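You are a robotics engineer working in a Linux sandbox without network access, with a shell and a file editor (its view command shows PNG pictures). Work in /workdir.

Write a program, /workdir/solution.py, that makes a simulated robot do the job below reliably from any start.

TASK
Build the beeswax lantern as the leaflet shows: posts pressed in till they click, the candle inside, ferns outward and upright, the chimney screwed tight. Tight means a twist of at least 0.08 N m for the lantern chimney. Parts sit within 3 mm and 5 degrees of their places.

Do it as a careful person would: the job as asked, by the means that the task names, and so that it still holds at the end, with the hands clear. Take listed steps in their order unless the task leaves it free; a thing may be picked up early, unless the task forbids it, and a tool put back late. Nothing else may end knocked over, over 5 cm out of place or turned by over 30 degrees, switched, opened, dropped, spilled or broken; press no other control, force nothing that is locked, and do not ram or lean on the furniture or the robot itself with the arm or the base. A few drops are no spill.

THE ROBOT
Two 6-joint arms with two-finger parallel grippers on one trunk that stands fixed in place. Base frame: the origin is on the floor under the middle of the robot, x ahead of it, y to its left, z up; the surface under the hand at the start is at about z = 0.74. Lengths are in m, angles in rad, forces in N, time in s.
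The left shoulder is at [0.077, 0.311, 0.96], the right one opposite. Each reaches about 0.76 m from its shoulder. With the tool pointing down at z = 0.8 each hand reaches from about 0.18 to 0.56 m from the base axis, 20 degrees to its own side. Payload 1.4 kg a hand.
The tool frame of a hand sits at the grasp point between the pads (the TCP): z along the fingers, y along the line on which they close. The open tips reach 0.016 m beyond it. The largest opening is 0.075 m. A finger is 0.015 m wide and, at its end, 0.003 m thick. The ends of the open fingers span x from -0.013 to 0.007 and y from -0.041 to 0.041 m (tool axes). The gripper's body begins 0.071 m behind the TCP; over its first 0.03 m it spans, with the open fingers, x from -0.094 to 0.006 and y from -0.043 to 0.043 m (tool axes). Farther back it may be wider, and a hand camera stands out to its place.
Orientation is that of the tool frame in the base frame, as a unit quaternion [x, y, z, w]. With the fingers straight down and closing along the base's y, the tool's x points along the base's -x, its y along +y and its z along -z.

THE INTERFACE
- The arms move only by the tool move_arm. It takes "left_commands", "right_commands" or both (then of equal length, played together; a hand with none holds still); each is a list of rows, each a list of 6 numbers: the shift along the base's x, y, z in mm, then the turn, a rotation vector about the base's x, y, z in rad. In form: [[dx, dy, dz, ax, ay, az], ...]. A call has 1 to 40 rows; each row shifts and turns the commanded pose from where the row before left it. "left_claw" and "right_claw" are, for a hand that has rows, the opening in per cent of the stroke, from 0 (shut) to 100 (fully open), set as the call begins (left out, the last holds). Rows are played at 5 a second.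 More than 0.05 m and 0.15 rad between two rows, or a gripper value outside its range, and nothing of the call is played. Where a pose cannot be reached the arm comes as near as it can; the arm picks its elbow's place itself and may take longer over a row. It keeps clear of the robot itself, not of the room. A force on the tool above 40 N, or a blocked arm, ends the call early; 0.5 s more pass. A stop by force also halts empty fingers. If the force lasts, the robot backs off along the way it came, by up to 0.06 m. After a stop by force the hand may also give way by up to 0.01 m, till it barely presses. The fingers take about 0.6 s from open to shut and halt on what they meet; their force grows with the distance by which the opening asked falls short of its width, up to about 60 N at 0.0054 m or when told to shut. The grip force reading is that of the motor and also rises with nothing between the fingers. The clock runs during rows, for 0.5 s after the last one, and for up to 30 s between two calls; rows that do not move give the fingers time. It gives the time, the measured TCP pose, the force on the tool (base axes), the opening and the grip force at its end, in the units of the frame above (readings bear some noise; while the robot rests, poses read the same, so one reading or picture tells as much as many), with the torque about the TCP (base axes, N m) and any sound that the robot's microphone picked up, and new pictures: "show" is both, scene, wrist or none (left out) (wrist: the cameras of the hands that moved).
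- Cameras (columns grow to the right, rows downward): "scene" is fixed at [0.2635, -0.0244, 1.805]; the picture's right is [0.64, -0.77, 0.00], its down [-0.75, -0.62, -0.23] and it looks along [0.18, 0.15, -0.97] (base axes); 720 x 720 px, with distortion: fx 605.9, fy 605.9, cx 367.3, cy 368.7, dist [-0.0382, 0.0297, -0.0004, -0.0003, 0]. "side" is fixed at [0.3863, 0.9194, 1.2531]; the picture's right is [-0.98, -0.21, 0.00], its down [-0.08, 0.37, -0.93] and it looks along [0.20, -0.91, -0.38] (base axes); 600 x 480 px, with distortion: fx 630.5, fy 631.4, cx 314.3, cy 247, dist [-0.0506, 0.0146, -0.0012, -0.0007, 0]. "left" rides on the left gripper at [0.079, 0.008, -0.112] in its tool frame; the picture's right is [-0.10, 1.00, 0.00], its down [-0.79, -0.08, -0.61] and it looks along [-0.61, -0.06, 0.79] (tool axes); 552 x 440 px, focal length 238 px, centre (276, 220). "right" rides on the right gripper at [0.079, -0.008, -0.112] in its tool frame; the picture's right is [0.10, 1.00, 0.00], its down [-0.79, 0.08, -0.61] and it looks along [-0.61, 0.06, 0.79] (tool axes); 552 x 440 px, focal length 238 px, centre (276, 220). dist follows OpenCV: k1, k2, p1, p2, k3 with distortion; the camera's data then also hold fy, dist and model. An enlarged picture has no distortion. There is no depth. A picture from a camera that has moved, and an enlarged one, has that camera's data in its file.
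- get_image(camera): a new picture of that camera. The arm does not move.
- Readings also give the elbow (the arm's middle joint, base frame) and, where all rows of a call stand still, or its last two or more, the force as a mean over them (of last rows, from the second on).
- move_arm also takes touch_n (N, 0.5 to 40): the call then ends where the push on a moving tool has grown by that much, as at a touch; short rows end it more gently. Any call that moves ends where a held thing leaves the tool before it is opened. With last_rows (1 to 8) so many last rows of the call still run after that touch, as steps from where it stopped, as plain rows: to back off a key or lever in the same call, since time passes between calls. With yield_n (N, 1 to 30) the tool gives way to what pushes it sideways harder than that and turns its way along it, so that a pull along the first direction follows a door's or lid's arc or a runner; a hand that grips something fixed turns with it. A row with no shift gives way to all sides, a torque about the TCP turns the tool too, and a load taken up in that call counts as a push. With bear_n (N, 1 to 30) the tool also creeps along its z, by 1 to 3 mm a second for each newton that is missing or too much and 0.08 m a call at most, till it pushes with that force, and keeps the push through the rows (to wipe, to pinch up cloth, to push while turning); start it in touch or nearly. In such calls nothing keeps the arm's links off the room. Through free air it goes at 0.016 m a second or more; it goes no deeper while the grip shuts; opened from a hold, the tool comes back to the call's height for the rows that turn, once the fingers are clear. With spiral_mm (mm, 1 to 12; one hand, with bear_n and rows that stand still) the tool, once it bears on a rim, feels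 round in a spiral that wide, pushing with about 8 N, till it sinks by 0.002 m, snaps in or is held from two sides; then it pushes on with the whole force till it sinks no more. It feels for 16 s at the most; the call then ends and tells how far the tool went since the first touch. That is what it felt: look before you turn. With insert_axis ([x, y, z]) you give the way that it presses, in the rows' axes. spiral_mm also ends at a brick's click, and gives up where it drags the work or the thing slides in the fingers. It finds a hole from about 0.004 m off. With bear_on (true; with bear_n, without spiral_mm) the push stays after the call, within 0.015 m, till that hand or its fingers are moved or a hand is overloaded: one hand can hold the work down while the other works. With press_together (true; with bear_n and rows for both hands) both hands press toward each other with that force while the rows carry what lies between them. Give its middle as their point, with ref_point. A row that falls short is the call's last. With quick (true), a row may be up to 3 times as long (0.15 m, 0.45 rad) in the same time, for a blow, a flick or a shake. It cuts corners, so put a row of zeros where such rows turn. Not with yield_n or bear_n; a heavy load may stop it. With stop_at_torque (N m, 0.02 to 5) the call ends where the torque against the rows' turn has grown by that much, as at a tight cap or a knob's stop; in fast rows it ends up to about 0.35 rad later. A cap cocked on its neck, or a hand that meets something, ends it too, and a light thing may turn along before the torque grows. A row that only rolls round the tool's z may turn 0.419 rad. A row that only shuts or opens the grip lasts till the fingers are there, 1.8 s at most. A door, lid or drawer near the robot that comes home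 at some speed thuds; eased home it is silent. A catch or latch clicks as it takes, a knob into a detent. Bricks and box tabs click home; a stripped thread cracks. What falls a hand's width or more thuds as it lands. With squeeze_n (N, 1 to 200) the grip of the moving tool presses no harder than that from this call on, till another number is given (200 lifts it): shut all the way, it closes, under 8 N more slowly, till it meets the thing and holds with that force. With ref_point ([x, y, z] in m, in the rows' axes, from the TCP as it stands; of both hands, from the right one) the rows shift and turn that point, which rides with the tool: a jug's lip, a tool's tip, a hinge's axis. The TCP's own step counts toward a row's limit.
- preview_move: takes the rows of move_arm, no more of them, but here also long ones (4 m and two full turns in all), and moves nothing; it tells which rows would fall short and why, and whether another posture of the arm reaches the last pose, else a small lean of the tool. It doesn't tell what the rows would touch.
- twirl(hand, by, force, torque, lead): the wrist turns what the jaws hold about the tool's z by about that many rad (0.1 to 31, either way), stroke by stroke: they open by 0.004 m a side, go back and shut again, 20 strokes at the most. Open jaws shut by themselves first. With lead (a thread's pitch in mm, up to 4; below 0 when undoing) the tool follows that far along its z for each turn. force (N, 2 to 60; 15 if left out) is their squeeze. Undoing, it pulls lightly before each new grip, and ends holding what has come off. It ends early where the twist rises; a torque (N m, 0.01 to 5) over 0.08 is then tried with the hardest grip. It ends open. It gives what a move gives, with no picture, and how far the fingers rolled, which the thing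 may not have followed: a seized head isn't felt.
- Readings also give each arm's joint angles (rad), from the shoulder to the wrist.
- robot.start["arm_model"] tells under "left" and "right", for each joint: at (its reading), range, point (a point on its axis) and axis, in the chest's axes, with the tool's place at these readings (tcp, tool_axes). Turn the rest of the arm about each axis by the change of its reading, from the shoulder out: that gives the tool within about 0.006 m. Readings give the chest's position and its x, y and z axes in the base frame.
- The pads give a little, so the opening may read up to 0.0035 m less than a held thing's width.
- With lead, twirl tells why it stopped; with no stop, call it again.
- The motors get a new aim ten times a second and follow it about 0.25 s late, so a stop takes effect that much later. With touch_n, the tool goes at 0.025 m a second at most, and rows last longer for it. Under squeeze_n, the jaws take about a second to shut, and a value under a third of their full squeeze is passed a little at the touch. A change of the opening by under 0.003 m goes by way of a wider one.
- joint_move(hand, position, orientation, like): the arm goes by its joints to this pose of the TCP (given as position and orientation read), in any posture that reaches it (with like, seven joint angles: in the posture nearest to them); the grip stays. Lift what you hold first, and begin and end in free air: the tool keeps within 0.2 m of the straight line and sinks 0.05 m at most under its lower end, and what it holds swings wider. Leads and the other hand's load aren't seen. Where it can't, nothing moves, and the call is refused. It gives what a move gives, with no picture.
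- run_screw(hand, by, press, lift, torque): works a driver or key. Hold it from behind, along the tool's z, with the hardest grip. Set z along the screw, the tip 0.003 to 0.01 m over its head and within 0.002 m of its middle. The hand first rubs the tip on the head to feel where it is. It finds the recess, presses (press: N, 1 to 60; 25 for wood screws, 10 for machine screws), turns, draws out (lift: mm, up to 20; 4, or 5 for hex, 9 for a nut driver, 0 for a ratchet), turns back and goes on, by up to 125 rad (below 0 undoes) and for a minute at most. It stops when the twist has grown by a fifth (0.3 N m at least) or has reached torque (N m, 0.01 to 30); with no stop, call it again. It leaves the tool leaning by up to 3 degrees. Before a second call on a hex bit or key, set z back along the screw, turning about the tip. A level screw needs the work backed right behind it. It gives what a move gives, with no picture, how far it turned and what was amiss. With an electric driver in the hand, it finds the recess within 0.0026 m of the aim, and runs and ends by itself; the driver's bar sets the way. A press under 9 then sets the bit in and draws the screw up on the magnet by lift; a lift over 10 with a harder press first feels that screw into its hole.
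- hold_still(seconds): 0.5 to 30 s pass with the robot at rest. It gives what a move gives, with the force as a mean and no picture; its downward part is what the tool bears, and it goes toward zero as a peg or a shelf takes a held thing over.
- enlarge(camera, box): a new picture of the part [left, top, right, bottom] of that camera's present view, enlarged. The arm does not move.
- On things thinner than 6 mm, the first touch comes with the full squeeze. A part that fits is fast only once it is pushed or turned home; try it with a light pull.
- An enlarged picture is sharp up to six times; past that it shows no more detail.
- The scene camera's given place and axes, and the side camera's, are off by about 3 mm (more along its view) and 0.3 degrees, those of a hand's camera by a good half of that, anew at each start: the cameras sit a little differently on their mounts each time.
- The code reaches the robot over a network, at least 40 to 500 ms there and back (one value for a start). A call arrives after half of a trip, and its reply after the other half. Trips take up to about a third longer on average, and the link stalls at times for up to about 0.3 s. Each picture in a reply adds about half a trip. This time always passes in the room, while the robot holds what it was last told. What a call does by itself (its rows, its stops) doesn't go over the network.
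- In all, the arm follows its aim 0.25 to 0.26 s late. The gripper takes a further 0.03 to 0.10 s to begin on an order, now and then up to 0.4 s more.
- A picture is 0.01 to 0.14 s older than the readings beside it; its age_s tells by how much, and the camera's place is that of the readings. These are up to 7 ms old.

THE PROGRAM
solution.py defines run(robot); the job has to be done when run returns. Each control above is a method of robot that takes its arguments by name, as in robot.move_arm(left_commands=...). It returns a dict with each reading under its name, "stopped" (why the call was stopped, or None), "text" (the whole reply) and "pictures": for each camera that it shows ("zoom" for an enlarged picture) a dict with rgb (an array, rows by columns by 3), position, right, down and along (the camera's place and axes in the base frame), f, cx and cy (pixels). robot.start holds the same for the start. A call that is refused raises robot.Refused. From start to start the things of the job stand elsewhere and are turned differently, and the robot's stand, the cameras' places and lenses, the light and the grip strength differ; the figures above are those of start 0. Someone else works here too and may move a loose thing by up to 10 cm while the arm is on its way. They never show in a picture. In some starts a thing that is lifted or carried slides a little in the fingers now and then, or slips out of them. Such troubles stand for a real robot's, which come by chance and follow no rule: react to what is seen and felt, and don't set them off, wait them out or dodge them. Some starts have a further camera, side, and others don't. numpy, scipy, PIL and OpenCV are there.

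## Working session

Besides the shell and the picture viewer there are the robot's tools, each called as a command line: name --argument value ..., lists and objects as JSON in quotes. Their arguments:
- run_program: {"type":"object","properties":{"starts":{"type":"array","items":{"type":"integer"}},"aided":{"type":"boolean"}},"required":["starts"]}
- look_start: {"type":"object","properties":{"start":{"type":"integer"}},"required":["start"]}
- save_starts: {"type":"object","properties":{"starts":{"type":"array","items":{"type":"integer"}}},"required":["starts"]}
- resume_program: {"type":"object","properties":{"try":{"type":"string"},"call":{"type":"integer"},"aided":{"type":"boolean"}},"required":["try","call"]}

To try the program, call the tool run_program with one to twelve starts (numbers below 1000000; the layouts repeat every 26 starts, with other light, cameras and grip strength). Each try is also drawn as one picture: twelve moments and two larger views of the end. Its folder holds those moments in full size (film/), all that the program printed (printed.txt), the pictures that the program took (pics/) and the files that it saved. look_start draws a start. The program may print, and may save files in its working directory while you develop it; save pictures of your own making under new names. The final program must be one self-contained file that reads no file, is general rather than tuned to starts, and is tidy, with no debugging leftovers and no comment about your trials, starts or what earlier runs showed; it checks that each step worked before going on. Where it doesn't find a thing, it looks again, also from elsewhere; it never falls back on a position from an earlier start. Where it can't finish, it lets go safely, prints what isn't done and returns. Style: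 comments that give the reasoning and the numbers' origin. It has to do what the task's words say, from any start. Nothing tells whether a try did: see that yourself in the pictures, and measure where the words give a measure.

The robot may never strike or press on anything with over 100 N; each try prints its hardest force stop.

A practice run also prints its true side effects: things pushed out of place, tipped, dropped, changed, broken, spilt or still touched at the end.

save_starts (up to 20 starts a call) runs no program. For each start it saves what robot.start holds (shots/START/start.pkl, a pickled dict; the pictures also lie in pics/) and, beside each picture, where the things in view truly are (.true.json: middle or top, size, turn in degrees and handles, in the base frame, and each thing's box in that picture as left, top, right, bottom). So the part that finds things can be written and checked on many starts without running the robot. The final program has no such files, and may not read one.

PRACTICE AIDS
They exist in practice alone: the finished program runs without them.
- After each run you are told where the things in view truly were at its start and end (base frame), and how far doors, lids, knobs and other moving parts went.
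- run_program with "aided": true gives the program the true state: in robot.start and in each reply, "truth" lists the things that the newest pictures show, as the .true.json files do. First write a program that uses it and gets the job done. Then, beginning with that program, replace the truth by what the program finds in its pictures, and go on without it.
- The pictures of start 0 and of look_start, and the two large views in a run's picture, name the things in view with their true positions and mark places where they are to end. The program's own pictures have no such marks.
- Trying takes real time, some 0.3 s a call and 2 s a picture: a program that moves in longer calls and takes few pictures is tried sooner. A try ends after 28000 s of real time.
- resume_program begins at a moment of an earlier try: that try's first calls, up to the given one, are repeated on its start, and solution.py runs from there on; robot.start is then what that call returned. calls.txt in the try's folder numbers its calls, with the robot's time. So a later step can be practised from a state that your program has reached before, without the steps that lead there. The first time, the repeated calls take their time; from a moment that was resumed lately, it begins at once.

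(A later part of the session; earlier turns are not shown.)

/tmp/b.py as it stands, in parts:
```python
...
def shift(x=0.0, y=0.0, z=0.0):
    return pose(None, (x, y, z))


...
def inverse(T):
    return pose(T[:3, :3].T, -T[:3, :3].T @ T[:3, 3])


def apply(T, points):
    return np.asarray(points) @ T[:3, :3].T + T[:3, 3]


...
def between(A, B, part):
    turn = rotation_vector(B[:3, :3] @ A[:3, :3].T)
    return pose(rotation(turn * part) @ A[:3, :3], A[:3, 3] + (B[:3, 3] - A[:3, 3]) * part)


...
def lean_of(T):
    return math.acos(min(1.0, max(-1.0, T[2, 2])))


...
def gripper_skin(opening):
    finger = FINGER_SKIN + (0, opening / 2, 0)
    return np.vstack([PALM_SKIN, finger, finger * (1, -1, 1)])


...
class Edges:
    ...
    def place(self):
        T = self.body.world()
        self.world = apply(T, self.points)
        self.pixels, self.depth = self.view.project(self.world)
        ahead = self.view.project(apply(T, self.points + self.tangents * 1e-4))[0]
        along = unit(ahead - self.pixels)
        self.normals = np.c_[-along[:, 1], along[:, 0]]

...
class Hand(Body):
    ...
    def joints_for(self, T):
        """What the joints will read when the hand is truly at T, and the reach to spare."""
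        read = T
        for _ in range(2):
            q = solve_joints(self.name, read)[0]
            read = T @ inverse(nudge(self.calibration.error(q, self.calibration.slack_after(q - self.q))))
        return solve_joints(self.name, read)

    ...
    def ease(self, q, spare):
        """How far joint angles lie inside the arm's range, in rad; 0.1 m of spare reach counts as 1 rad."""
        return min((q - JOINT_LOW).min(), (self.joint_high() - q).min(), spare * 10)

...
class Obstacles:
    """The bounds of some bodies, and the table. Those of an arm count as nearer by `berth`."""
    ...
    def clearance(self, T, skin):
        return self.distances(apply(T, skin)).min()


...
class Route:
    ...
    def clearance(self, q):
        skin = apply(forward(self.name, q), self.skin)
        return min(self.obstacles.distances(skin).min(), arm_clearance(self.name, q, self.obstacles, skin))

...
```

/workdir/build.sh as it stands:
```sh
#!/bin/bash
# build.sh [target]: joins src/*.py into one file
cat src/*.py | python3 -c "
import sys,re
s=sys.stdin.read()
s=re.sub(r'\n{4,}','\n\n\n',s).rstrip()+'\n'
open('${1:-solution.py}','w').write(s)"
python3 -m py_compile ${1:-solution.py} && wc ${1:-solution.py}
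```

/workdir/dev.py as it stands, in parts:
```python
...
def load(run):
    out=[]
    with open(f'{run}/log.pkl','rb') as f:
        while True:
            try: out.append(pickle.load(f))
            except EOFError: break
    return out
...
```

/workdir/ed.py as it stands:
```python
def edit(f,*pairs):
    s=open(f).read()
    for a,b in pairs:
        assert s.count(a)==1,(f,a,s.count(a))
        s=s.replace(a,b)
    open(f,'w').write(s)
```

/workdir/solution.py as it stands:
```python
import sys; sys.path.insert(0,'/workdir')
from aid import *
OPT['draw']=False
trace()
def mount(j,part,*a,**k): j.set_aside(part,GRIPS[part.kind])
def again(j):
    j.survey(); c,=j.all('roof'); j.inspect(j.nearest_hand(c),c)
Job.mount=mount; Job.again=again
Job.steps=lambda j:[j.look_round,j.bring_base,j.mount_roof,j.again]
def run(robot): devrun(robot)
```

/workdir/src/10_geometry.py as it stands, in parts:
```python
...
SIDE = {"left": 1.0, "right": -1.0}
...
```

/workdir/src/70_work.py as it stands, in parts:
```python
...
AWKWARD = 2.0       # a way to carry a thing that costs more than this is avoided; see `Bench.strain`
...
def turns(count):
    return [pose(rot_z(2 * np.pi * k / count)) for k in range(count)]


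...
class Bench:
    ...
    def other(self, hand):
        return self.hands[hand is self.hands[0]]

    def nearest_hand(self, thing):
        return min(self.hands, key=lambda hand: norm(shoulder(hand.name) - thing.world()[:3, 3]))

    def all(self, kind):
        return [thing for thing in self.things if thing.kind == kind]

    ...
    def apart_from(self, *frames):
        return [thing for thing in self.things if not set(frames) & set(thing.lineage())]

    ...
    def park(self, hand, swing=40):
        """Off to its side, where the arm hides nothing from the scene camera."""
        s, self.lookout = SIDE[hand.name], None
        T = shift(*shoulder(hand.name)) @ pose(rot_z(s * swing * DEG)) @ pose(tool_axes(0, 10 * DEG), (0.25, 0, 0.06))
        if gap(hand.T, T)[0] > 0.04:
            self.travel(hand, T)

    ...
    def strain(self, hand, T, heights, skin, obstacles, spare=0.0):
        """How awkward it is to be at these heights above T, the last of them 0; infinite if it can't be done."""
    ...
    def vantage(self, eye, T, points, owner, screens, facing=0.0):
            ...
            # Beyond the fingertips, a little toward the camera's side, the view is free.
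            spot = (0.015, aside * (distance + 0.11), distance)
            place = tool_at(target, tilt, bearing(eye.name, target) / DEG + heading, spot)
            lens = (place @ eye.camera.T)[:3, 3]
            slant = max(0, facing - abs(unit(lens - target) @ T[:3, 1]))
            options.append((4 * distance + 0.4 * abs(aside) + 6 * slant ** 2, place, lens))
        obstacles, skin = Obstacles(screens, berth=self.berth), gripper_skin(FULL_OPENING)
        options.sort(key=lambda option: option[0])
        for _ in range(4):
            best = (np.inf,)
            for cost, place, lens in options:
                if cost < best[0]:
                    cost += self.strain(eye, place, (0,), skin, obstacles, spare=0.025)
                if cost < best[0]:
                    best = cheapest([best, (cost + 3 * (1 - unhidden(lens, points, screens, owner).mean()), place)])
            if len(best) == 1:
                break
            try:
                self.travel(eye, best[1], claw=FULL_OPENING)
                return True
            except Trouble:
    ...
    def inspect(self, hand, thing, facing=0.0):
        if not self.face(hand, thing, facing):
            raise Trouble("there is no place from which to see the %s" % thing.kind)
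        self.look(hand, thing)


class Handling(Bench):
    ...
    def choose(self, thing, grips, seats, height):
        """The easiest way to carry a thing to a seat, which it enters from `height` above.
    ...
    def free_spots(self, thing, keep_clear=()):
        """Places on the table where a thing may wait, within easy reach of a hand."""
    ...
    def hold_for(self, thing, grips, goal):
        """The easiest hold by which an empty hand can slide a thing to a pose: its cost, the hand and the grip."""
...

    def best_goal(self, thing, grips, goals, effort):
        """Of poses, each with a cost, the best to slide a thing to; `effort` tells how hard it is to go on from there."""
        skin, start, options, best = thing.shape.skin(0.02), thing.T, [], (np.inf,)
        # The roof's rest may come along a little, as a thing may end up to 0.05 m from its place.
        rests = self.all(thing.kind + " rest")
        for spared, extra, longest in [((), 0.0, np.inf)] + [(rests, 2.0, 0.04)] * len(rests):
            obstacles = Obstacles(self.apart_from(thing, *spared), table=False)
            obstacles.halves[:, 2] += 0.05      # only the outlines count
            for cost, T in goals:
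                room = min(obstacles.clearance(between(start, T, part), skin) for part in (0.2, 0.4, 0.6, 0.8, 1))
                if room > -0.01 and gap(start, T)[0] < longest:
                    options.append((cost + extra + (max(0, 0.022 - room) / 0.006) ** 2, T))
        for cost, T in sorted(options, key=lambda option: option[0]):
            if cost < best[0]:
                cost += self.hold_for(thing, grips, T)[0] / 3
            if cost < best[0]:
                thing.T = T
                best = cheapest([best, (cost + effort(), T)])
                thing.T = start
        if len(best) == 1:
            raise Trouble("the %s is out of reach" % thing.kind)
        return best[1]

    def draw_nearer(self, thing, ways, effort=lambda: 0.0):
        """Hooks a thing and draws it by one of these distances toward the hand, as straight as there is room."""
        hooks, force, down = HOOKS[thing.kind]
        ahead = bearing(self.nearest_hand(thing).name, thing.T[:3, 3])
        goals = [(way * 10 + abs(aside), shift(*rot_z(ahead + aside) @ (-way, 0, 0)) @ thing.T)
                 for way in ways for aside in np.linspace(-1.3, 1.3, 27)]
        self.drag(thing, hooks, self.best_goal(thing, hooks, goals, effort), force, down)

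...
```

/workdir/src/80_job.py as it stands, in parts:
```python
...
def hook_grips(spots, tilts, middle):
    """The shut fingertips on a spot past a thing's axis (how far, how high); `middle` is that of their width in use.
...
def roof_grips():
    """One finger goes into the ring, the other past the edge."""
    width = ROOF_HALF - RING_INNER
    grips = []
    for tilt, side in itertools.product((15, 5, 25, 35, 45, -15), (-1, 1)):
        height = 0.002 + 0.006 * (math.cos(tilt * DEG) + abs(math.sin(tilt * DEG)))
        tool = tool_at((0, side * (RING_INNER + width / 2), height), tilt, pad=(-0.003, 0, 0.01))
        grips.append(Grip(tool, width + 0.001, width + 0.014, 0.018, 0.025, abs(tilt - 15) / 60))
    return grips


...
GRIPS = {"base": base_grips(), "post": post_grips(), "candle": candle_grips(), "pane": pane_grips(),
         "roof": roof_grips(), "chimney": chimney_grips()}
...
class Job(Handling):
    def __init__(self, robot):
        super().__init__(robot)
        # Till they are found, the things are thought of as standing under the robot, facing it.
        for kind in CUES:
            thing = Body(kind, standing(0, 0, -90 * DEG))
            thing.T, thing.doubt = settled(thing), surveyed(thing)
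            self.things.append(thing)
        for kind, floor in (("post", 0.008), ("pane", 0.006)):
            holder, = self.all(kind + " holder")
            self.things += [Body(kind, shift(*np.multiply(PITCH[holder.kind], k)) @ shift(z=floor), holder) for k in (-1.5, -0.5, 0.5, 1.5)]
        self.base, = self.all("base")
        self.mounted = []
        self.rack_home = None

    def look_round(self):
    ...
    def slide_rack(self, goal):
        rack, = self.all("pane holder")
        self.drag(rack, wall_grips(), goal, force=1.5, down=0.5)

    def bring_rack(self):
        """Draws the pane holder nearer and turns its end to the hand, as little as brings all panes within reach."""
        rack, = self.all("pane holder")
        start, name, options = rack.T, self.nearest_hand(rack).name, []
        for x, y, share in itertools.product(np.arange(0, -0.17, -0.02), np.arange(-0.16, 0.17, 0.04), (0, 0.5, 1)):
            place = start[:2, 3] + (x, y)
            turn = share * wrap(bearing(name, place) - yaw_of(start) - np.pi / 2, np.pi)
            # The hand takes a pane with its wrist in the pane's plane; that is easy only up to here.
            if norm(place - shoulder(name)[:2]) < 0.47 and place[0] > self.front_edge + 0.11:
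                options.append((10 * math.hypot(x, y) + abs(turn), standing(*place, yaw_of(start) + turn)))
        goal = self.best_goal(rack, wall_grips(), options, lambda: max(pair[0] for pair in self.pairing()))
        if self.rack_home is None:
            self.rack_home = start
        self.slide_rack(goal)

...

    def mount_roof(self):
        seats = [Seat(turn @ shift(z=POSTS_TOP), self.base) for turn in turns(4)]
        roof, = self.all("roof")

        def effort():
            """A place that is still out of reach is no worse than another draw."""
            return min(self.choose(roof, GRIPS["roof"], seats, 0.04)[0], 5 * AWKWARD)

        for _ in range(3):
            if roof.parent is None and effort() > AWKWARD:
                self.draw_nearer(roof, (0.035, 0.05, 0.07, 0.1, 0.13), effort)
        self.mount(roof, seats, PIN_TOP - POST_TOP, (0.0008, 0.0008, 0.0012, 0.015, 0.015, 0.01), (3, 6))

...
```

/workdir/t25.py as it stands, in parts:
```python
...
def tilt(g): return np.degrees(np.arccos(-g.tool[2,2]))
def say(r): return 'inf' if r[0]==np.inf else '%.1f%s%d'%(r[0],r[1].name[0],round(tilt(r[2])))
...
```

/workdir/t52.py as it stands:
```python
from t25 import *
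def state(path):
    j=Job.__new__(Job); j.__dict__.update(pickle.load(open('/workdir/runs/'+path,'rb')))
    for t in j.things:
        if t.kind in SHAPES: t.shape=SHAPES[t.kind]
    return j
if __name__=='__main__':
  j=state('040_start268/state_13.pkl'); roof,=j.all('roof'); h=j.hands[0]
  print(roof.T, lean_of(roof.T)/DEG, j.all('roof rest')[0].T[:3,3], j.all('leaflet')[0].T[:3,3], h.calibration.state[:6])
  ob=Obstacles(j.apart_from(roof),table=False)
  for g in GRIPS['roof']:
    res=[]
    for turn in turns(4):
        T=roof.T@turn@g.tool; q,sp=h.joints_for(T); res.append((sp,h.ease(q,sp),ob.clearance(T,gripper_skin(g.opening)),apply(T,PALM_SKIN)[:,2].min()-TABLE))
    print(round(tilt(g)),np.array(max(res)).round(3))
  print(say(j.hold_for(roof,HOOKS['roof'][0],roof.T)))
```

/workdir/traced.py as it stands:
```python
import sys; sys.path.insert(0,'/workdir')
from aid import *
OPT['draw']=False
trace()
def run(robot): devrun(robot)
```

View /workdir/runs/041_start268/film.png

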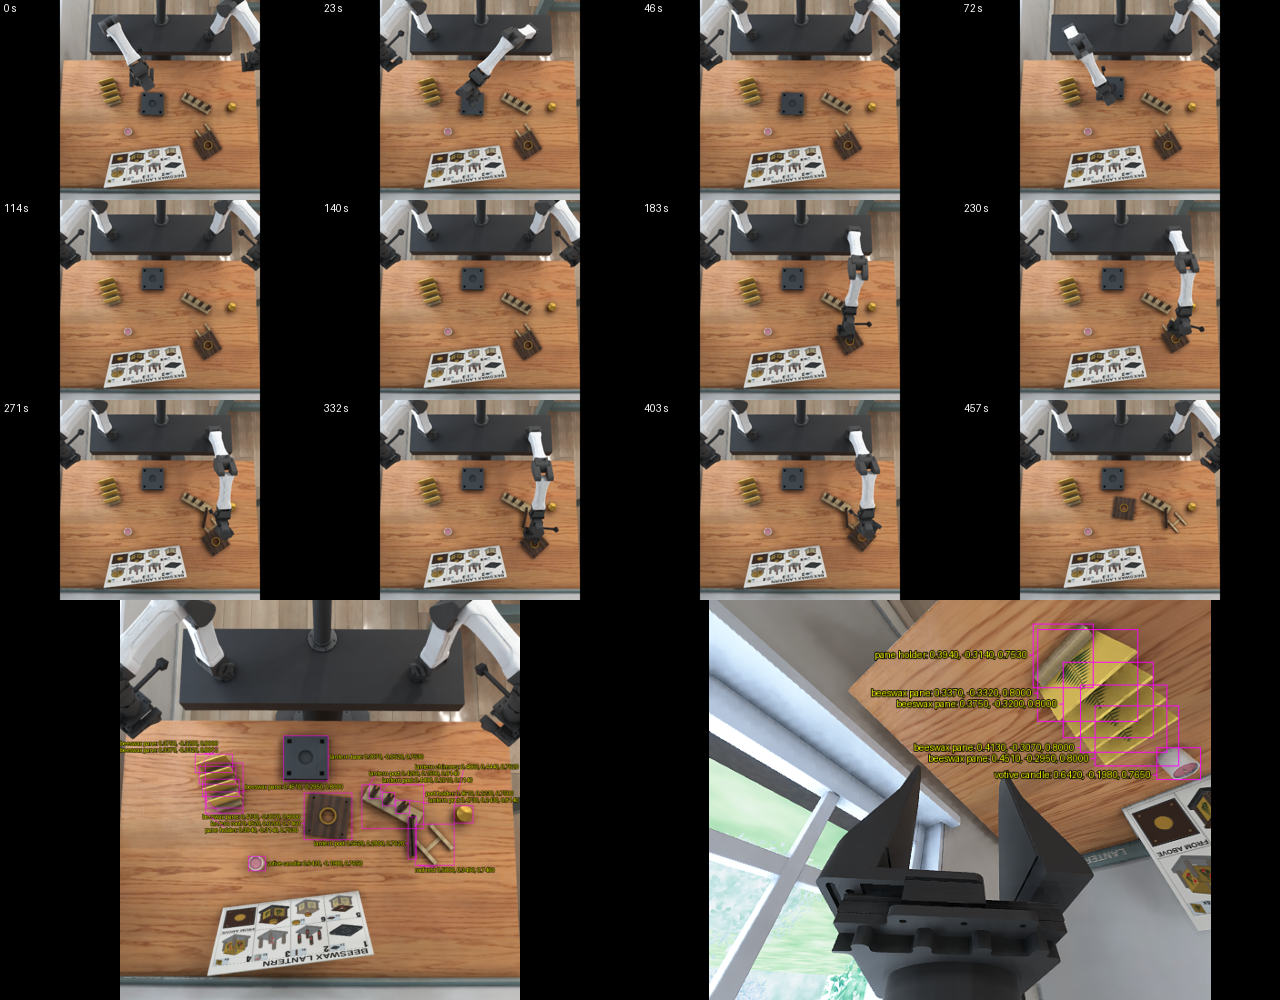

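```bash
cd /workdir && cat t55.py; python3 t55.py 041_start268 left 43 70 | cut -c1-200; grep -n "JOINT_LOW\|JOINT_HIGH" src/10_geometry.py; sed -n '/^def solve_joints/,/^def jacobian/p' src/10_geometry.py; sed -n '/^def within_range/,/^$/p' src/10_geometry.py
```

```text
from aid import *
run,h,a,b=sys.argv[1],sys.argv[2],int(sys.argv[3]),int(sys.argv[4])
L=load('runs/'+run)
for e in L[a:b+1]:
    r=e[3]
    if h+'_position' not in r: continue
    c=e[2].get(h+'_commands'); 
    print(e[0],e[1],(np.sum(c,0)[:3].round(1),len(c)) if c else np.round(e[2].get('position',[0]),4),r[h+'_position'],np.delete(r[h+'_joint angles'],2),r[h+'_wrist_force'],str(extra(r))[:200])
43 joint_move [ 0.2466 -0.4646  1.0237] [0.2548, 0.4497, 1.0241] [-0.658  0.007  1.632  1.426  1.581  0.054] [0.4, -0.3, 0.3] []
44 move_arm (array([ 445.1, -175. , -235.3]), 33) [0.7027, 0.2751, 0.7989] [0.017 1.152 0.925 0.508 1.74  1.81 ] [0.9, 0.1, 1.4] []
45 joint_move [0.7026 0.2749 0.7984] [0.7026, 0.2755, 0.7981] [0.016 1.152 0.927 0.506 1.738 1.808] [-2.4, -0.6, 0.7] []
48 move_arm (array([ 27.7,   4.9, -37.8]), 9) [0.722, 0.2787, 0.7437] [-0.007  1.517  0.38   0.742  1.672  1.822] [3.9, 0.3, -1.9] []
51 move_arm (array([-9.2, -4.7, 41.2]), 17) [0.723, 0.2759, 0.8085] [-0.003  1.347  0.483  0.777  1.67   1.82 ] [-8.7, -0.2, 0.4] []
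52 move_arm (array([-462.6,  170. ,  222.8]), 22) [0.2531, 0.4401, 1.0118] [-0.639  0.024  1.672  1.422  1.573  0.061] [-1.0, -1.6, -1.9] ['stopped in row 22 (left hand): the arm was blocked; the comm
53 joint_move [0.253  0.4405 1.0116] [0.2508, 0.4375, 1.0083] [-0.637  0.024  1.688  1.422  1.571  0.061] [-1.3, -1.2, -1.6] []
55 move_arm (array([ 452.7, -147.9, -225.7]), 29) [0.7034, 0.2935, 0.7883] [ 0.08   1.124  1.096  0.211  1.576 -1.45 ] [-2.4, 1.5, -0.1] []
56 joint_move [0.7036 0.2931 0.7883] [0.7031, 0.2938, 0.7882] [ 0.079  1.122  1.098  0.211  1.576 -1.45 ] [-0.1, 0.5, 0.2] []
59 move_arm (array([ 20.3,   7.6, -35.1]), 8) [0.724, 0.2987, 0.759] [ 0.066  1.29   0.881  0.26   1.567 -1.457] [-3.8, -0.2, 0.6] []
62 move_arm (array([1. , 0.7, 0.3]), 2) [0.7267, 0.2992, 0.7609] [ 0.066  1.281  0.906  0.218  1.571 -1.461] [2.0, -0.2, -0.3] []
63 move_arm (array([ 1.1,  0.2, -2. ]), 2) [0.7267, 0.2997, 0.7571] [ 0.066  1.299  0.883  0.236  1.573 -1.473] [-3.7, -1.0, 0.6] []
64 move_arm (array([ 2.1, -0.9,  4.1]), 2) [0.7289, 0.2991, 0.7586] [ 0.066  1.3    0.876  0.232  1.573 -1.468] [-3.0, 0.0, 1.2] []
65 move_arm (array([-2.5, -0.2, -0.8]), 2) [0.7272, 0.299, 0.7578] [ 0.068  1.297  0.887  0.229  1.573 -1.466] [-0.8, 0.3, 0.3] []
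66 move_arm (array([ 3.3, -1. ,  3.4]), 2) [0.7279, 0.2982, 0.7579] [ 0.068  1.3    0.881  0.23   1.573 -1.464] [-1.6, -0.1, 0.4] []
67 move_arm (array([ -3.1,  -3.2, -20.5]), 5) [0.7275, 0.2968, 0.7435] [ 0.072  1.346  0.831  0.255  1.573 -1.459] [-2.1, 0.7, 0.4] []
68 move_arm (array([-7.6, -0.4, -8.6]), 2) [0.7268, 0.2966, 0.7435] [ 0.072  1.342  0.84   0.251  1.573 -1.461] [3.3, -0.2, 0.5] []
69 move_arm (array([-47.5,  21.9, -11.9]), 12) [0.6958, 0.3115, 0.7431] [ 0.051  1.189  1.169  0.072  1.573 -1.473] [4.9, -0.6, 1.2] []
70 move_arm (array([24.8, -6. , 25.2]), 2) [0.6973, 0.311, 0.7434] [ 0.052  1.19   1.164  0.068  1.573 -1.475] [0.0, 0.7, 0.0] []
17:JOINT_LOW = np.array([-2.583, -1.536, 0.035, -1.536, 0.035, -2.059])
18:JOINT_HIGH = np.array([3.019, 2.059, 3.054, 1.536, 3.107, 2.059])
168:    return np.clip(q, JOINT_LOW + 0.01, JOINT_HIGH - 0.01)
def solve_joints(hand, T, least_bend=0.0):
    """Joint angles (elbow up) for a tool pose, or for the nearest within reach, and the reach to spare in m."""
    s, R = SIDE[hand], T[:3, :3]
    w = T[:3, 3] - R @ WRIST_TO_TCP - shoulder(hand)
    swing = math.atan2(w[1], w[0])
    M = rot_z(-swing) @ R @ POINT_DOWN
    pitch = math.atan2(M[0, 2], M[2, 2])
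    sway = -math.asin(min(1.0, max(-1.0, M[1, 2])))
    roll = math.atan2(M[1, 0], M[1, 1])
    r = math.hypot(w[0], w[1]) - 0.02 + WRIST_DROP * math.sin(pitch)
    z = w[2] + WRIST_DROP * math.cos(pitch)
    d = math.hypot(r, z)
    bend = math.acos(min(math.cos(least_bend), max(-1.0, (d * d - UPPER_ARM ** 2 - FOREARM ** 2) / (2 * UPPER_ARM * FOREARM))))
    q2 = math.atan2(r, z) - math.atan2(FOREARM * math.sin(bend), UPPER_ARM + FOREARM * math.cos(bend))
    q3 = bend + FOREARM_BEND
    q = np.array([-s * swing, q2, q3, pitch - q2 - q3 + np.pi, s * sway + np.pi / 2, s * roll])
    return q, UPPER_ARM + FOREARM - d


def within_range(hand, q):
    """The nearest joint angles inside the ranges, with the elbow not quite straight."""
    if q[2] < FOREARM_BEND + 0.1:
        q = solve_joints(hand, forward(hand, q), least_bend=0.1)[0]
    return np.clip(q, JOINT_LOW + 0.01, JOINT_HIGH - 0.01)




def within_range(hand, q):
    """The nearest joint angles inside the ranges, with the elbow not quite straight."""
    if q[2] < FOREARM_BEND + 0.1:
        q = solve_joints(hand, forward(hand, q), least_bend=0.1)[0]
    return np.clip(q, JOINT_LOW + 0.01, JOINT_HIGH - 0.01)
```

```bash
cd /workdir && grep -n "FOREARM_BEND\b.*=" src/10_geometry.py; ls runs/*/log.pkl | wc -l; cat > t56.py <<'E'
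from aid import *
import glob
for f in sorted(glob.glob('runs/0[34]*/log.pkl')):
    try: L=load(f[:-8])
    except Exception as e: continue
    o=[]
    for e in L:
        r=e[3]
        if not isinstance(r,dict): continue
        for h in SIDE:
            if h+'_joint angles' in r and e[2].get(h+'_commands'):
                q=np.delete(r[h+'_joint angles'],2)
                if q[2]<0.62: o.append('%d:%s%.2f/%.2f'%(e[0],h[0],q[2],q[1]))
    if o: print(f[5:-8],len(o),' '.join(sorted(o,key=lambda s:s.split(':')[1][1:])[:4]))
E
python3 t56.py; grep -E "lag \[ *-?[0-9]+ +[3-9][0-9] +-[3-9][0-9] +[3-9][0-9] " runs/0[34]*/out.txt | cut -c1-200 | head -30
```

```text
14:FOREARM_BEND = np.arctan2(0.06, 0.245)
98
030_start160 3 910:r0.40/1.16 751:r0.57/1.02 909:r0.58/0.84
034_start212 1 431:r0.48/1.08
034_start214 9 591:l0.49/1.39 590:l0.52/1.39 589:l0.57/1.41 586:l0.58/1.40
034_start219 2 354:r0.51/1.06 373:r0.58/1.07
034_start224 3 50:l0.50/0.69 443:r0.57/0.99 368:r0.59/0.92
034_start228 1 501:r0.59/0.33
034_start233 1 536:l0.61/1.33
035_start38 1 63:l0.31/1.09
036_start236 10 409:r0.37/1.13 426:r0.42/1.15 420:r0.54/1.11 418:r0.55/1.10
036_start239 1 431:r0.47/1.08
036_start243 1 507:l0.60/0.31
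036_start244 1 278:l0.61/1.19
036_start246 8 483:r0.42/1.11 499:r0.49/1.15 490:r0.52/1.12 489:r0.53/1.12
036_start251 9 221:r0.43/1.31 213:r0.54/1.27 212:r0.56/1.27 214:r0.56/1.28
036_start253 11 470:r0.35/0.68 444:r0.39/1.09 439:r0.42/1.06 450:r0.53/1.10
036_start254 3 559:r0.40/1.11 499:r0.57/0.40 558:r0.60/0.91
039_start117 16 242:l0.41/1.44 246:l0.42/1.47 240:l0.45/1.43 238:l0.45/1.45
039_start221 15 208:l0.39/1.46 212:l0.40/1.48 203:l0.41/1.46 210:l0.42/1.48
040_start266 4 111:l0.48/1.05 116:l0.48/1.05 67:l0.60/0.61 612:l0.61/1.36
040_start267 1 511:r0.61/0.92
040_start273 6 145:r0.39/0.15 309:l0.58/1.47 308:l0.59/1.46 310:l0.59/1.46
040_start281 2 141:r0.44/0.14 512:r0.62/0.99
040_start284 2 403:r0.56/1.03 122:r0.59/0.03
040_start384 1 552:r0.54/0.42
041_start242 14 50:l0.34/1.46 108:l0.45/1.28 47:l0.45/1.50 115:l0.52/1.34
041_start268 29 110:l0.32/1.40 124:l0.35/1.28 109:l0.38/1.44 48:l0.38/1.52
041_start294 9 75:l0.41/1.44 78:l0.48/1.25 56:l0.54/1.43 55:l0.56/1.43
runs/034_start214/out.txt:          #591 l  [714.8 345.3 778.7] lag [  3  52 -58  56   1  -1] F [-1.6 -0.1 -1.9] w 0.0456 50.6 
runs/036_start246/out.txt:          #499 r  [ 546.4 -419.6  870.5] lag [  1  48 -46  34  -4  -4] F [-0.5  0.6 -1.3] w 0.0037 56.2 
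runs/041_start242/out.txt:    #50 l  [726.3 285.6 795.7] lag [ -1  69 -84  61  -4  -1] F [ 2.6  0.6 -0.4] w 0.0 37.6 
runs/041_start268/out.txt:          #48 l  [718.9 280.8 758.7] lag [  2  47 -54  52   2  -5] F [ 3.9  0.3 -1.9] w 0.0 38.8 
runs/041_start268/out.txt:          #106 l  [685.8 360.  820.3] lag [  1  34 -51  47   5  -1] F [-1.3 -0.4 -0.3] w 0.06 0.1 ['stopped in row 3 (left hand): the arm was blocked (hand on something outsi
runs/041_start268/out.txt:        #190 l  [630.6 400.4 786.3] lag [  2  49 -33  37   0  -4] F [ 8.  -0.1 -2.8] w 0.0459 49.3 
```

```bash
cd /workdir && cp -r src old/src_1315 && python3 - <<'E'
import ed
ed.edit('src/70_work.py',
('''    def best_goal(self, thing, grips, goals, effort):
        """Of poses, each with a cost, the best to slide a thing to; `effort` tells how hard it is to go on from there."""
        skin, start, options, best = thing.shape.skin(0.02), thing.T, [], (np.inf,)
        # The roof's rest may come along a little, as a thing may end up to 0.05 m from its place.
        rests = self.all(thing.kind + " rest")
        for spared, extra, longest in [((), 0.0, np.inf)] + [(rests, 2.0, 0.04)] * len(rests):
            obstacles = Obstacles(self.apart_from(thing, *spared), table=False)
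            obstacles.halves[:, 2] += 0.05      # only the outlines count
            for cost, T in goals:
                room = min(obstacles.clearance(between(start, T, part), skin) for part in (0.2, 0.4, 0.6, 0.8, 1))
                if room > -0.01 and gap(start, T)[0] < longest:
                    options.append((cost + extra + (max(0, 0.022 - room) / 0.006) ** 2, T))
''','''    def best_goal(self, thing, grips, goals, effort, towed=()):
        """Of poses, each with a cost, the best to slide a thing to; `effort` tells how hard it is to go on from there."""
        skin, start, options, best = thing.shape.skin(0.02), thing.T, [], (np.inf,)
        obstacles = Obstacles(self.apart_from(thing, *towed), table=False)
        obstacles.halves[:, 2] += 0.05      # only the outlines count
        for cost, T in goals:
            room = min(obstacles.clearance(between(start, T, part), skin) for part in (0.2, 0.4, 0.6, 0.8, 1))
            if room > -0.01:
                options.append((cost + (max(0, 0.022 - room) / 0.006) ** 2, T))
'''),
('''    def draw_nearer(self, thing, ways, effort=lambda: 0.0):''','''    def draw_nearer(self, thing, ways, effort=lambda: 0.0, towed=()):'''),
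('''self.best_goal(thing, hooks, goals, effort), force, down)''','''self.best_goal(thing, hooks, goals, effort, towed), force, down)'''))
ed.edit('src/80_job.py',
('''        self.rack_home = None
''','''        self.homes = {}     # where things stood before they were drawn nearer
'''),
('''        if self.rack_home is None:
            self.rack_home = start
''','''        self.homes.setdefault(rack, start)
'''),
('''        for _ in range(4):
            if self.rack_home is None or max(np.divide(gap(rack.T, self.rack_home), (0.025, 15 * DEG))) < 1:
                return
            self.slide_rack(self.rack_home)
''','''        home = self.homes.get(rack, rack.T)
        for _ in range(4):
            if max(np.divide(gap(rack.T, home), (0.025, 15 * DEG))) < 1:
                return
            self.slide_rack(home)
'''),
('''    def mount_roof(self):
''','''    def bring_roof(self, roof, effort):
        """Draws the roof nearer. If it lies on its rest, that comes along, and must end within 0.05 m of its place."""
        rest, = self.all("roof rest")
        start = roof.T
        drawn = gap(self.homes.setdefault(roof, start), start)[0]
        if not (abs(apply(inverse(start) @ rest.T, rest.shape.points)[:, :2]) < ROOF_HALF - 0.005).all(1).any():
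            self.draw_nearer(roof, (0.035, 0.05, 0.07, 0.1, 0.13), effort)
        elif drawn < 0.018:
            self.draw_nearer(roof, (0.03 - drawn,), towed=[rest])
            rest.T = shift(*roof.T[:2, 3] - start[:2, 3]) @ rest.T

    def mount_roof(self):
'''),
('''        for _ in range(3):
            if roof.parent is None and effort() > AWKWARD:
                self.draw_nearer(roof, (0.035, 0.05, 0.07, 0.1, 0.13), effort)
''','''        if roof.parent is None:
            hand = self.nearest_hand(roof)
            self.park(self.other(hand))
            self.inspect(hand, roof)        # how it leans on its rest shows only from close by
            for _ in range(3):
                if effort() > AWKWARD:
                    self.bring_roof(roof, effort)
'''),
('''    for tilt, side in itertools.product((15, 5, 25, 35, 45, -15), (-1, 1)):''','''    for tilt, side in itertools.product((15, 5, 25, 35, 45, 51, -15), (-1, 1)):'''),
('''0.018, 0.025, abs(tilt - 15) / 60))
    return grips''','''0.018, 0.025, abs(tilt - 15) / 60 + (tilt > 45) / 2))
    return grips'''))
E
cat > t54.py <<'E'
from t52 import *
for path,fitn in (('040_start268/state_13.pkl',('041_start268',7)),):
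  j=state(path); t0=time.time(); j.homes={}
  f=pickle.load(open('runs/%s/fit%03d.pkl'%fitn,'rb')); roof,=j.all('roof'); roof.T=f.bodies[0].T; print(lean_of(roof.T)/DEG)
  def mount(part,seats,mouth,tol,forces,clear=0.028):
    print(say(j.choose(part,GRIPS[part.kind],seats,mouth+clear)), say(j.choose(part,GRIPS[part.kind],j.free_spots(part),.03)))
  def drag(t,grips,goal,*a,**k): print('DRAG',(goal[:3,3]-t.T[:3,3])*1000,say(j.hold_for(t,grips,goal))); t.T=goal
  j.drag=drag; j.mount=mount; j.inspect=j.park=lambda *a:0; j.mount_roof(); print(time.time()-t0)
  h=j.hands[0]; ob=Obstacles(j.apart_from(roof),table=False)
  for g in GRIPS['roof']:
    res=[]
    for turn in turns(4):
        T=roof.T@turn@g.tool; q,sp=h.joints_for(T); res.append((sp,h.ease(q,sp),ob.clearance(T,gripper_skin(g.opening)),apply(T,PALM_SKIN)[:,2].min()-TABLE))
    print(round(tilt(g)),np.array(max(res)).round(3))
E
python3 t54.py; cat t25.py | head -40; grep -n "def surveyed" -A6 src/35_survey.py
```

```text
8.357066024648976
DRAG [-29.283    6.5195   0.    ] 4.4l54
1.2l51 2.1l51
18.593642950057983
15 [-0.108 -1.078  0.006  0.092]
15 [-0.114 -1.139  0.016  0.097]
5 [-0.124 -1.236  0.014  0.093]
5 [-0.114 -1.141  0.006  0.096]
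25 [-0.085 -0.847  0.006  0.085]
25 [-0.075 -0.748  0.016  0.093]
35 [-0.062 -0.622  0.006  0.062]
35 [-0.036 -0.362  0.015  0.078]
45 [-0.04  -0.403  0.006  0.037]
45 [0.001 0.006 0.014 0.055]
51 [-0.027 -0.275  0.006  0.022]
51 [0.021 0.213 0.013 0.04 ]
15 [-0.046 -0.56   0.011  0.088]
15 [-0.07  -0.705  0.006  0.072]
"""offline feasibility"""
from aid import *
import sys
class Fake:
    class Refused(Exception): pass
    def joint_move(s,**k): raise s.Refused()
    def __init__(s,i): s.start=pickle.load(open('/workdir/shots/%d/start.pkl'%i,'rb')); s.n=0
def job(i):
    i,off=i%1000,i//1000
    j=Job(Fake(i)); d={}
    for k in (i%26+26,i%26):
        for x in s2.truth(k): d[NAMES.get(x['name'],x['name'])]=x
    for t in j.things:
        if t.kind in CUES and t.kind in d:
            x=d[t.kind]; t.T=standing(*x['centre'][:2],x['yaw']*DEG,x['centre'][2]-x['size'][2]/2)
    for h in j.hands: h.calibration.state[3]=off/1000
    p=j.robot.start['pictures']['scene']; c=Chart(View(p,Frame(camera_pose(p)))); j.front_edge=c.front_edge(); j.things.append(Body('leaflet',c.leaflet()))
    return j
def tilt(g): return np.degrees(np.arccos(-g.tool[2,2]))
def say(r): return 'inf' if r[0]==np.inf else '%.1f%s%d'%(r[0],r[1].name[0],round(tilt(r[2])))
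EYE=os.environ.get('EYE')
if __name__=='__main__':
  for i in map(int,sys.argv[1:]):
    t0=time.time(); j=job(i); out='%2d '%i
    goal,way,inway=j.site(); out+='site %.2f %.2f %s|'%(*goal[:2,3],[t.kind for t in inway] or '')
    for t in inway:
        r=j.choose(t,GRIPS[t.kind],j.free_spots(t,[Body('base',T) for T in way]),0.03); out+=' aside '+say(r)
        if len(r)>1: t.T=r[4].T
    out+=' drag '+'/'.join(say(j.hold_for(j.base,GRIPS['base'],between(j.base.T,goal,p))) for p in (1,.6,.3))
    j.base.T=goal
    def mount(part,seats,mouth,tol,forces,clear=0.028):
        global out
        r=j.choose(part,GRIPS[part.kind],seats,mouth+clear); out+=' '+say(r)
        if r[0]>AWKWARD and part.kind in CUES:
            a=j.choose(part,GRIPS[part.kind],j.free_spots(part),0.03); out+='>'+say(a)
            if len(a)>1:
                part.T=a[4].T; r=j.choose(part,GRIPS[part.kind],seats,mouth+clear); out+='>'+say(r)
        seat=r[4] if len(r)>1 else seats[0]
        if len(r)>1 and EYE:
            h=r[1]; par,T0=part.parent,part.T; part.parent,part.T,h.held=h,inverse(r[2].tool),part; h.opening=r[2].width; h.shape=gripper_shape(h.opening)
22:def surveyed(thing):
23-    """The spread of a pose found from afar. The roof may lie tilted on its rest."""
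24-    return (0.004, 0.004, 0.005, 0.06, 0.06, 0.04) if thing.kind == "roof" else (0.004, 0.004, 0.0002, 0.002, 0.002, 0.04)
25-
26-
27-def settled(thing):
28-    """A thing's pose once it has come to rest upright below where it is; the roof may lie on its 12 mm rest."""
```

```bash
cd /workdir && cat > t57.py <<'E'
from t52 import *
j=state('040_start268/state_13.pkl'); j.homes={}
f=pickle.load(open('runs/041_start268/fit007.pkl','rb')); roof,=j.all('roof'); roof.T=f.bodies[0].T
h=j.hands[0]; ob=Obstacles(j.apart_from(roof),table=False)
for t in (42,48,54,58,62):
    res=[]
    for g in hook_grips([(0.006,0.004)],(t,),-0.007):
        T=roof.T@g.tool; q,sp=h.joints_for(T); res.append((j.strain(h,T,(g.dip,0),gripper_skin(0),ob),sp,h.ease(q,sp),ob.clearance(T,gripper_skin(0)),apply(T,PALM_SKIN)[:,2].min()-TABLE,*q))
    print(t,np.array(min(res)).round(3))
E
python3 t57.py; sed -n 1,122p src/50_paths.py
```

```text
42 [   inf -0.349 -3.488  0.012  0.035  0.002  1.617  0.24   2.245  1.301 -1.424]
48 [ 0.475  0.014  0.138  0.011  0.045  0.002  1.37   0.704  0.462  1.323 -1.692]
54 [ 0.185  0.028  0.277  0.01   0.033 -0.057  1.32   0.899  0.205  1.483  1.59 ]
58 [ 0.208  0.038  0.385  0.009  0.026 -0.056  1.292  1.017  0.044  1.486  1.595]
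62 [ 0.253  0.03   0.301  0.007  0.015 -0.124  1.371  0.927  0.003  1.203  1.433]
# ---------------------------------------------------------------------------
# Keeping clear of things
# ---------------------------------------------------------------------------
class Obstacles:
    """The bounds of some bodies, and the table. Those of an arm count as nearer by `berth`."""

    def __init__(self, bodies, table=True, berth=0.0):
        bounds = [(body.world() @ B, half, berth * (body.kind in ("hand", "arm"))) for body in bodies for B, half in body.shape.bounds]
        if table:
            bounds.append((shift(0.5, 0, TABLE - 0.5), (2, 2, 0.5), 0.0))
        poses, self.halves, self.berths = (np.array(column) for column in zip(*bounds))
        self.middles, self.axes = poses[:, :3, 3], poses[:, :3, :3]

    def distances(self, points, far=0.05):
        """Each point's distance from the nearest bound (below 0 inside), up to `far`."""
        middle = (points.min(0) + points.max(0)) / 2
        off = abs(np.einsum("sji,sj->si", self.axes, middle - self.middles)) - self.halves
        near = norm(np.maximum(off, 0), axis=1) - self.berths < norm(points - middle, axis=1).max() + far
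        if not near.any():
            return np.full(len(points), far)
        off = abs((points[None] - self.middles[near, None]) @ self.axes[near]) - self.halves[near, None]
        outside = np.sqrt(np.square(np.maximum(off, 0)).sum(2)) - self.berths[near, None]
        return np.minimum((outside + np.minimum(off.max(2), 0)).min(0), far)

    def clearance(self, T, skin):
        return self.distances(apply(T, skin)).min()


def arm_line(name, q):
    """The arm's middle line: shoulder, elbow, the crook from which the forearm runs straight, and both wrist joints."""
    _, points, axes = chain(name, q)
    crook = points[3] - 0.21 * rotation(axes[2] * FOREARM_BEND) @ unit(points[3] - points[2])
    return np.insert(points[1:5], 2, crook, 0)


def arm_body(hand, q=None):
    """A hand's upper arm, forearm and wrist as a body; the links are about 0.07 m thick."""
    joints = arm_line(hand.name, hand.q if q is None else q)
    shape = Shape()
    for a, b in zip(joints, joints[1:]):
        along = unit(b - a)
        across = unit(np.cross(along, (0.3, 1, 0.1)))
        T = pose(np.column_stack([along, across, np.cross(along, across)]), a)
        extent = (-0.04, norm(b - a) + 0.04), span(0, 0.04), span(0, 0.04)
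        shape.bound(*extent, T)
        shape.solids.append(block(*extent).moved(T))
    return Body("arm", np.eye(4), shape=shape)


def arm_clearance(name, q, obstacles, skin):
    """How far the forearm stays from the obstacles, and the hand's skin (base frame) from its own upper arm."""
    top, elbow, crook, wrist, _ = arm_line(name, q)
    forearm, upper_arm = np.vstack([elbow, np.linspace(crook, wrist, 5)]), np.linspace(top, elbow, 7)
    return min(obstacles.distances(forearm, 0.1).min() - 0.045, norm(skin[::6, None] - upper_arm, axis=2).min() - 0.05)


class Route:
    """Finds joint angles that lead a hand, and what it holds, round the obstacles."""
    WANTED = 0.025          # room for the arm's trailing and for a held thing's sway
    NEEDED = 0.012
    PACE = np.array([1.6, 1.6, 1.6, 1.2, 1.0, 0.8])     # how much each joint's turn moves the hand

    def __init__(self, hand, obstacles, skin):
        self.name, self.obstacles, self.range = hand.name, obstacles, (JOINT_LOW + 0.05, hand.joint_high() - 0.05)
        self.skin = apply(inverse(hand.read) @ hand.T, skin)

    def clearance(self, q):
        skin = apply(forward(self.name, q), self.skin)
        return min(self.obstacles.distances(skin).min(), arm_clearance(self.name, q, self.obstacles, skin))

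    def steps(self, corners, pace):
        path = []
        for a, b in zip(corners, corners[1:]):
            count = max(1, math.ceil(abs((b - a) * self.PACE).max() / pace))
            path += [a + (b - a) * (k + 1) / count for k in range(count)]
        return path

    def cost(self, corners, limit):
        """Length plus crowding, and the least clearance."""
        total, least = sum(abs((b - a) * self.PACE).max() for a, b in zip(corners, corners[1:])), 1.0
        for q in self.steps(corners, 0.06):
            if total > limit:
                break
            room = self.clearance(q)
            least = min(least, room)
            total += max(0.0, 1 - room / self.WANTED) ** 2 * 3
        return total, least

    def raised(self, q, height):
        """The posture with the wrist higher, drawn in where the arm is too short for that."""
        T = forward(self.name, q)
        inward = np.append(unit(shoulder(self.name)[:2] - T[:2, 3]), 0)
        for pull in np.arange(0, 0.3, 0.01):
            higher, spare = solve_joints(self.name, shift(*(UPRIGHT * height + inward * pull)) @ T)
            if spare > 0.005:
                return np.clip(higher, *self.range)
        return q

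    def find(self, start, end):
        """The corners of a path, or None. Detours are tried first, then varied at random."""
        needed = min(self.NEEDED, self.clearance(start) - 0.002, self.clearance(end) - 0.002)
        best, cost, least = None, np.inf, -1.0
        for up, down in [(0, 0), (0.05, 0.05), (0.11, 0.11), (0.11, 0), (0, 0.11), (0.17, 0.17)]:
            corners = [start, self.raised(start, up), self.raised(end, down), end]
            outcome = self.cost(corners, cost)
            if outcome[0] < cost:
                best, (cost, least) = corners, outcome
        chance = np.random.default_rng(0)
        for attempt in range(400):
            if least >= needed:
                return best
            corners = list(best)
            k = 1 + attempt % 2
            varied = corners[k] + chance.normal(size=6) / self.PACE * chance.choice((0.08, 0.2, 0.4))
            corners[k] = np.clip(varied, *self.range)
            corners[k][2] = max(corners[k][2], FOREARM_BEND + 0.2)
            outcome = self.cost(corners, cost)
            if outcome[0] < cost:
                best, (cost, least) = corners, outcome
        return best if least > min(needed, 0.006) else None
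```

```bash
cd /workdir && cp traced.py solution.py && ./build.sh built.py
```

```text
  2381  14372 117563 built.py
```

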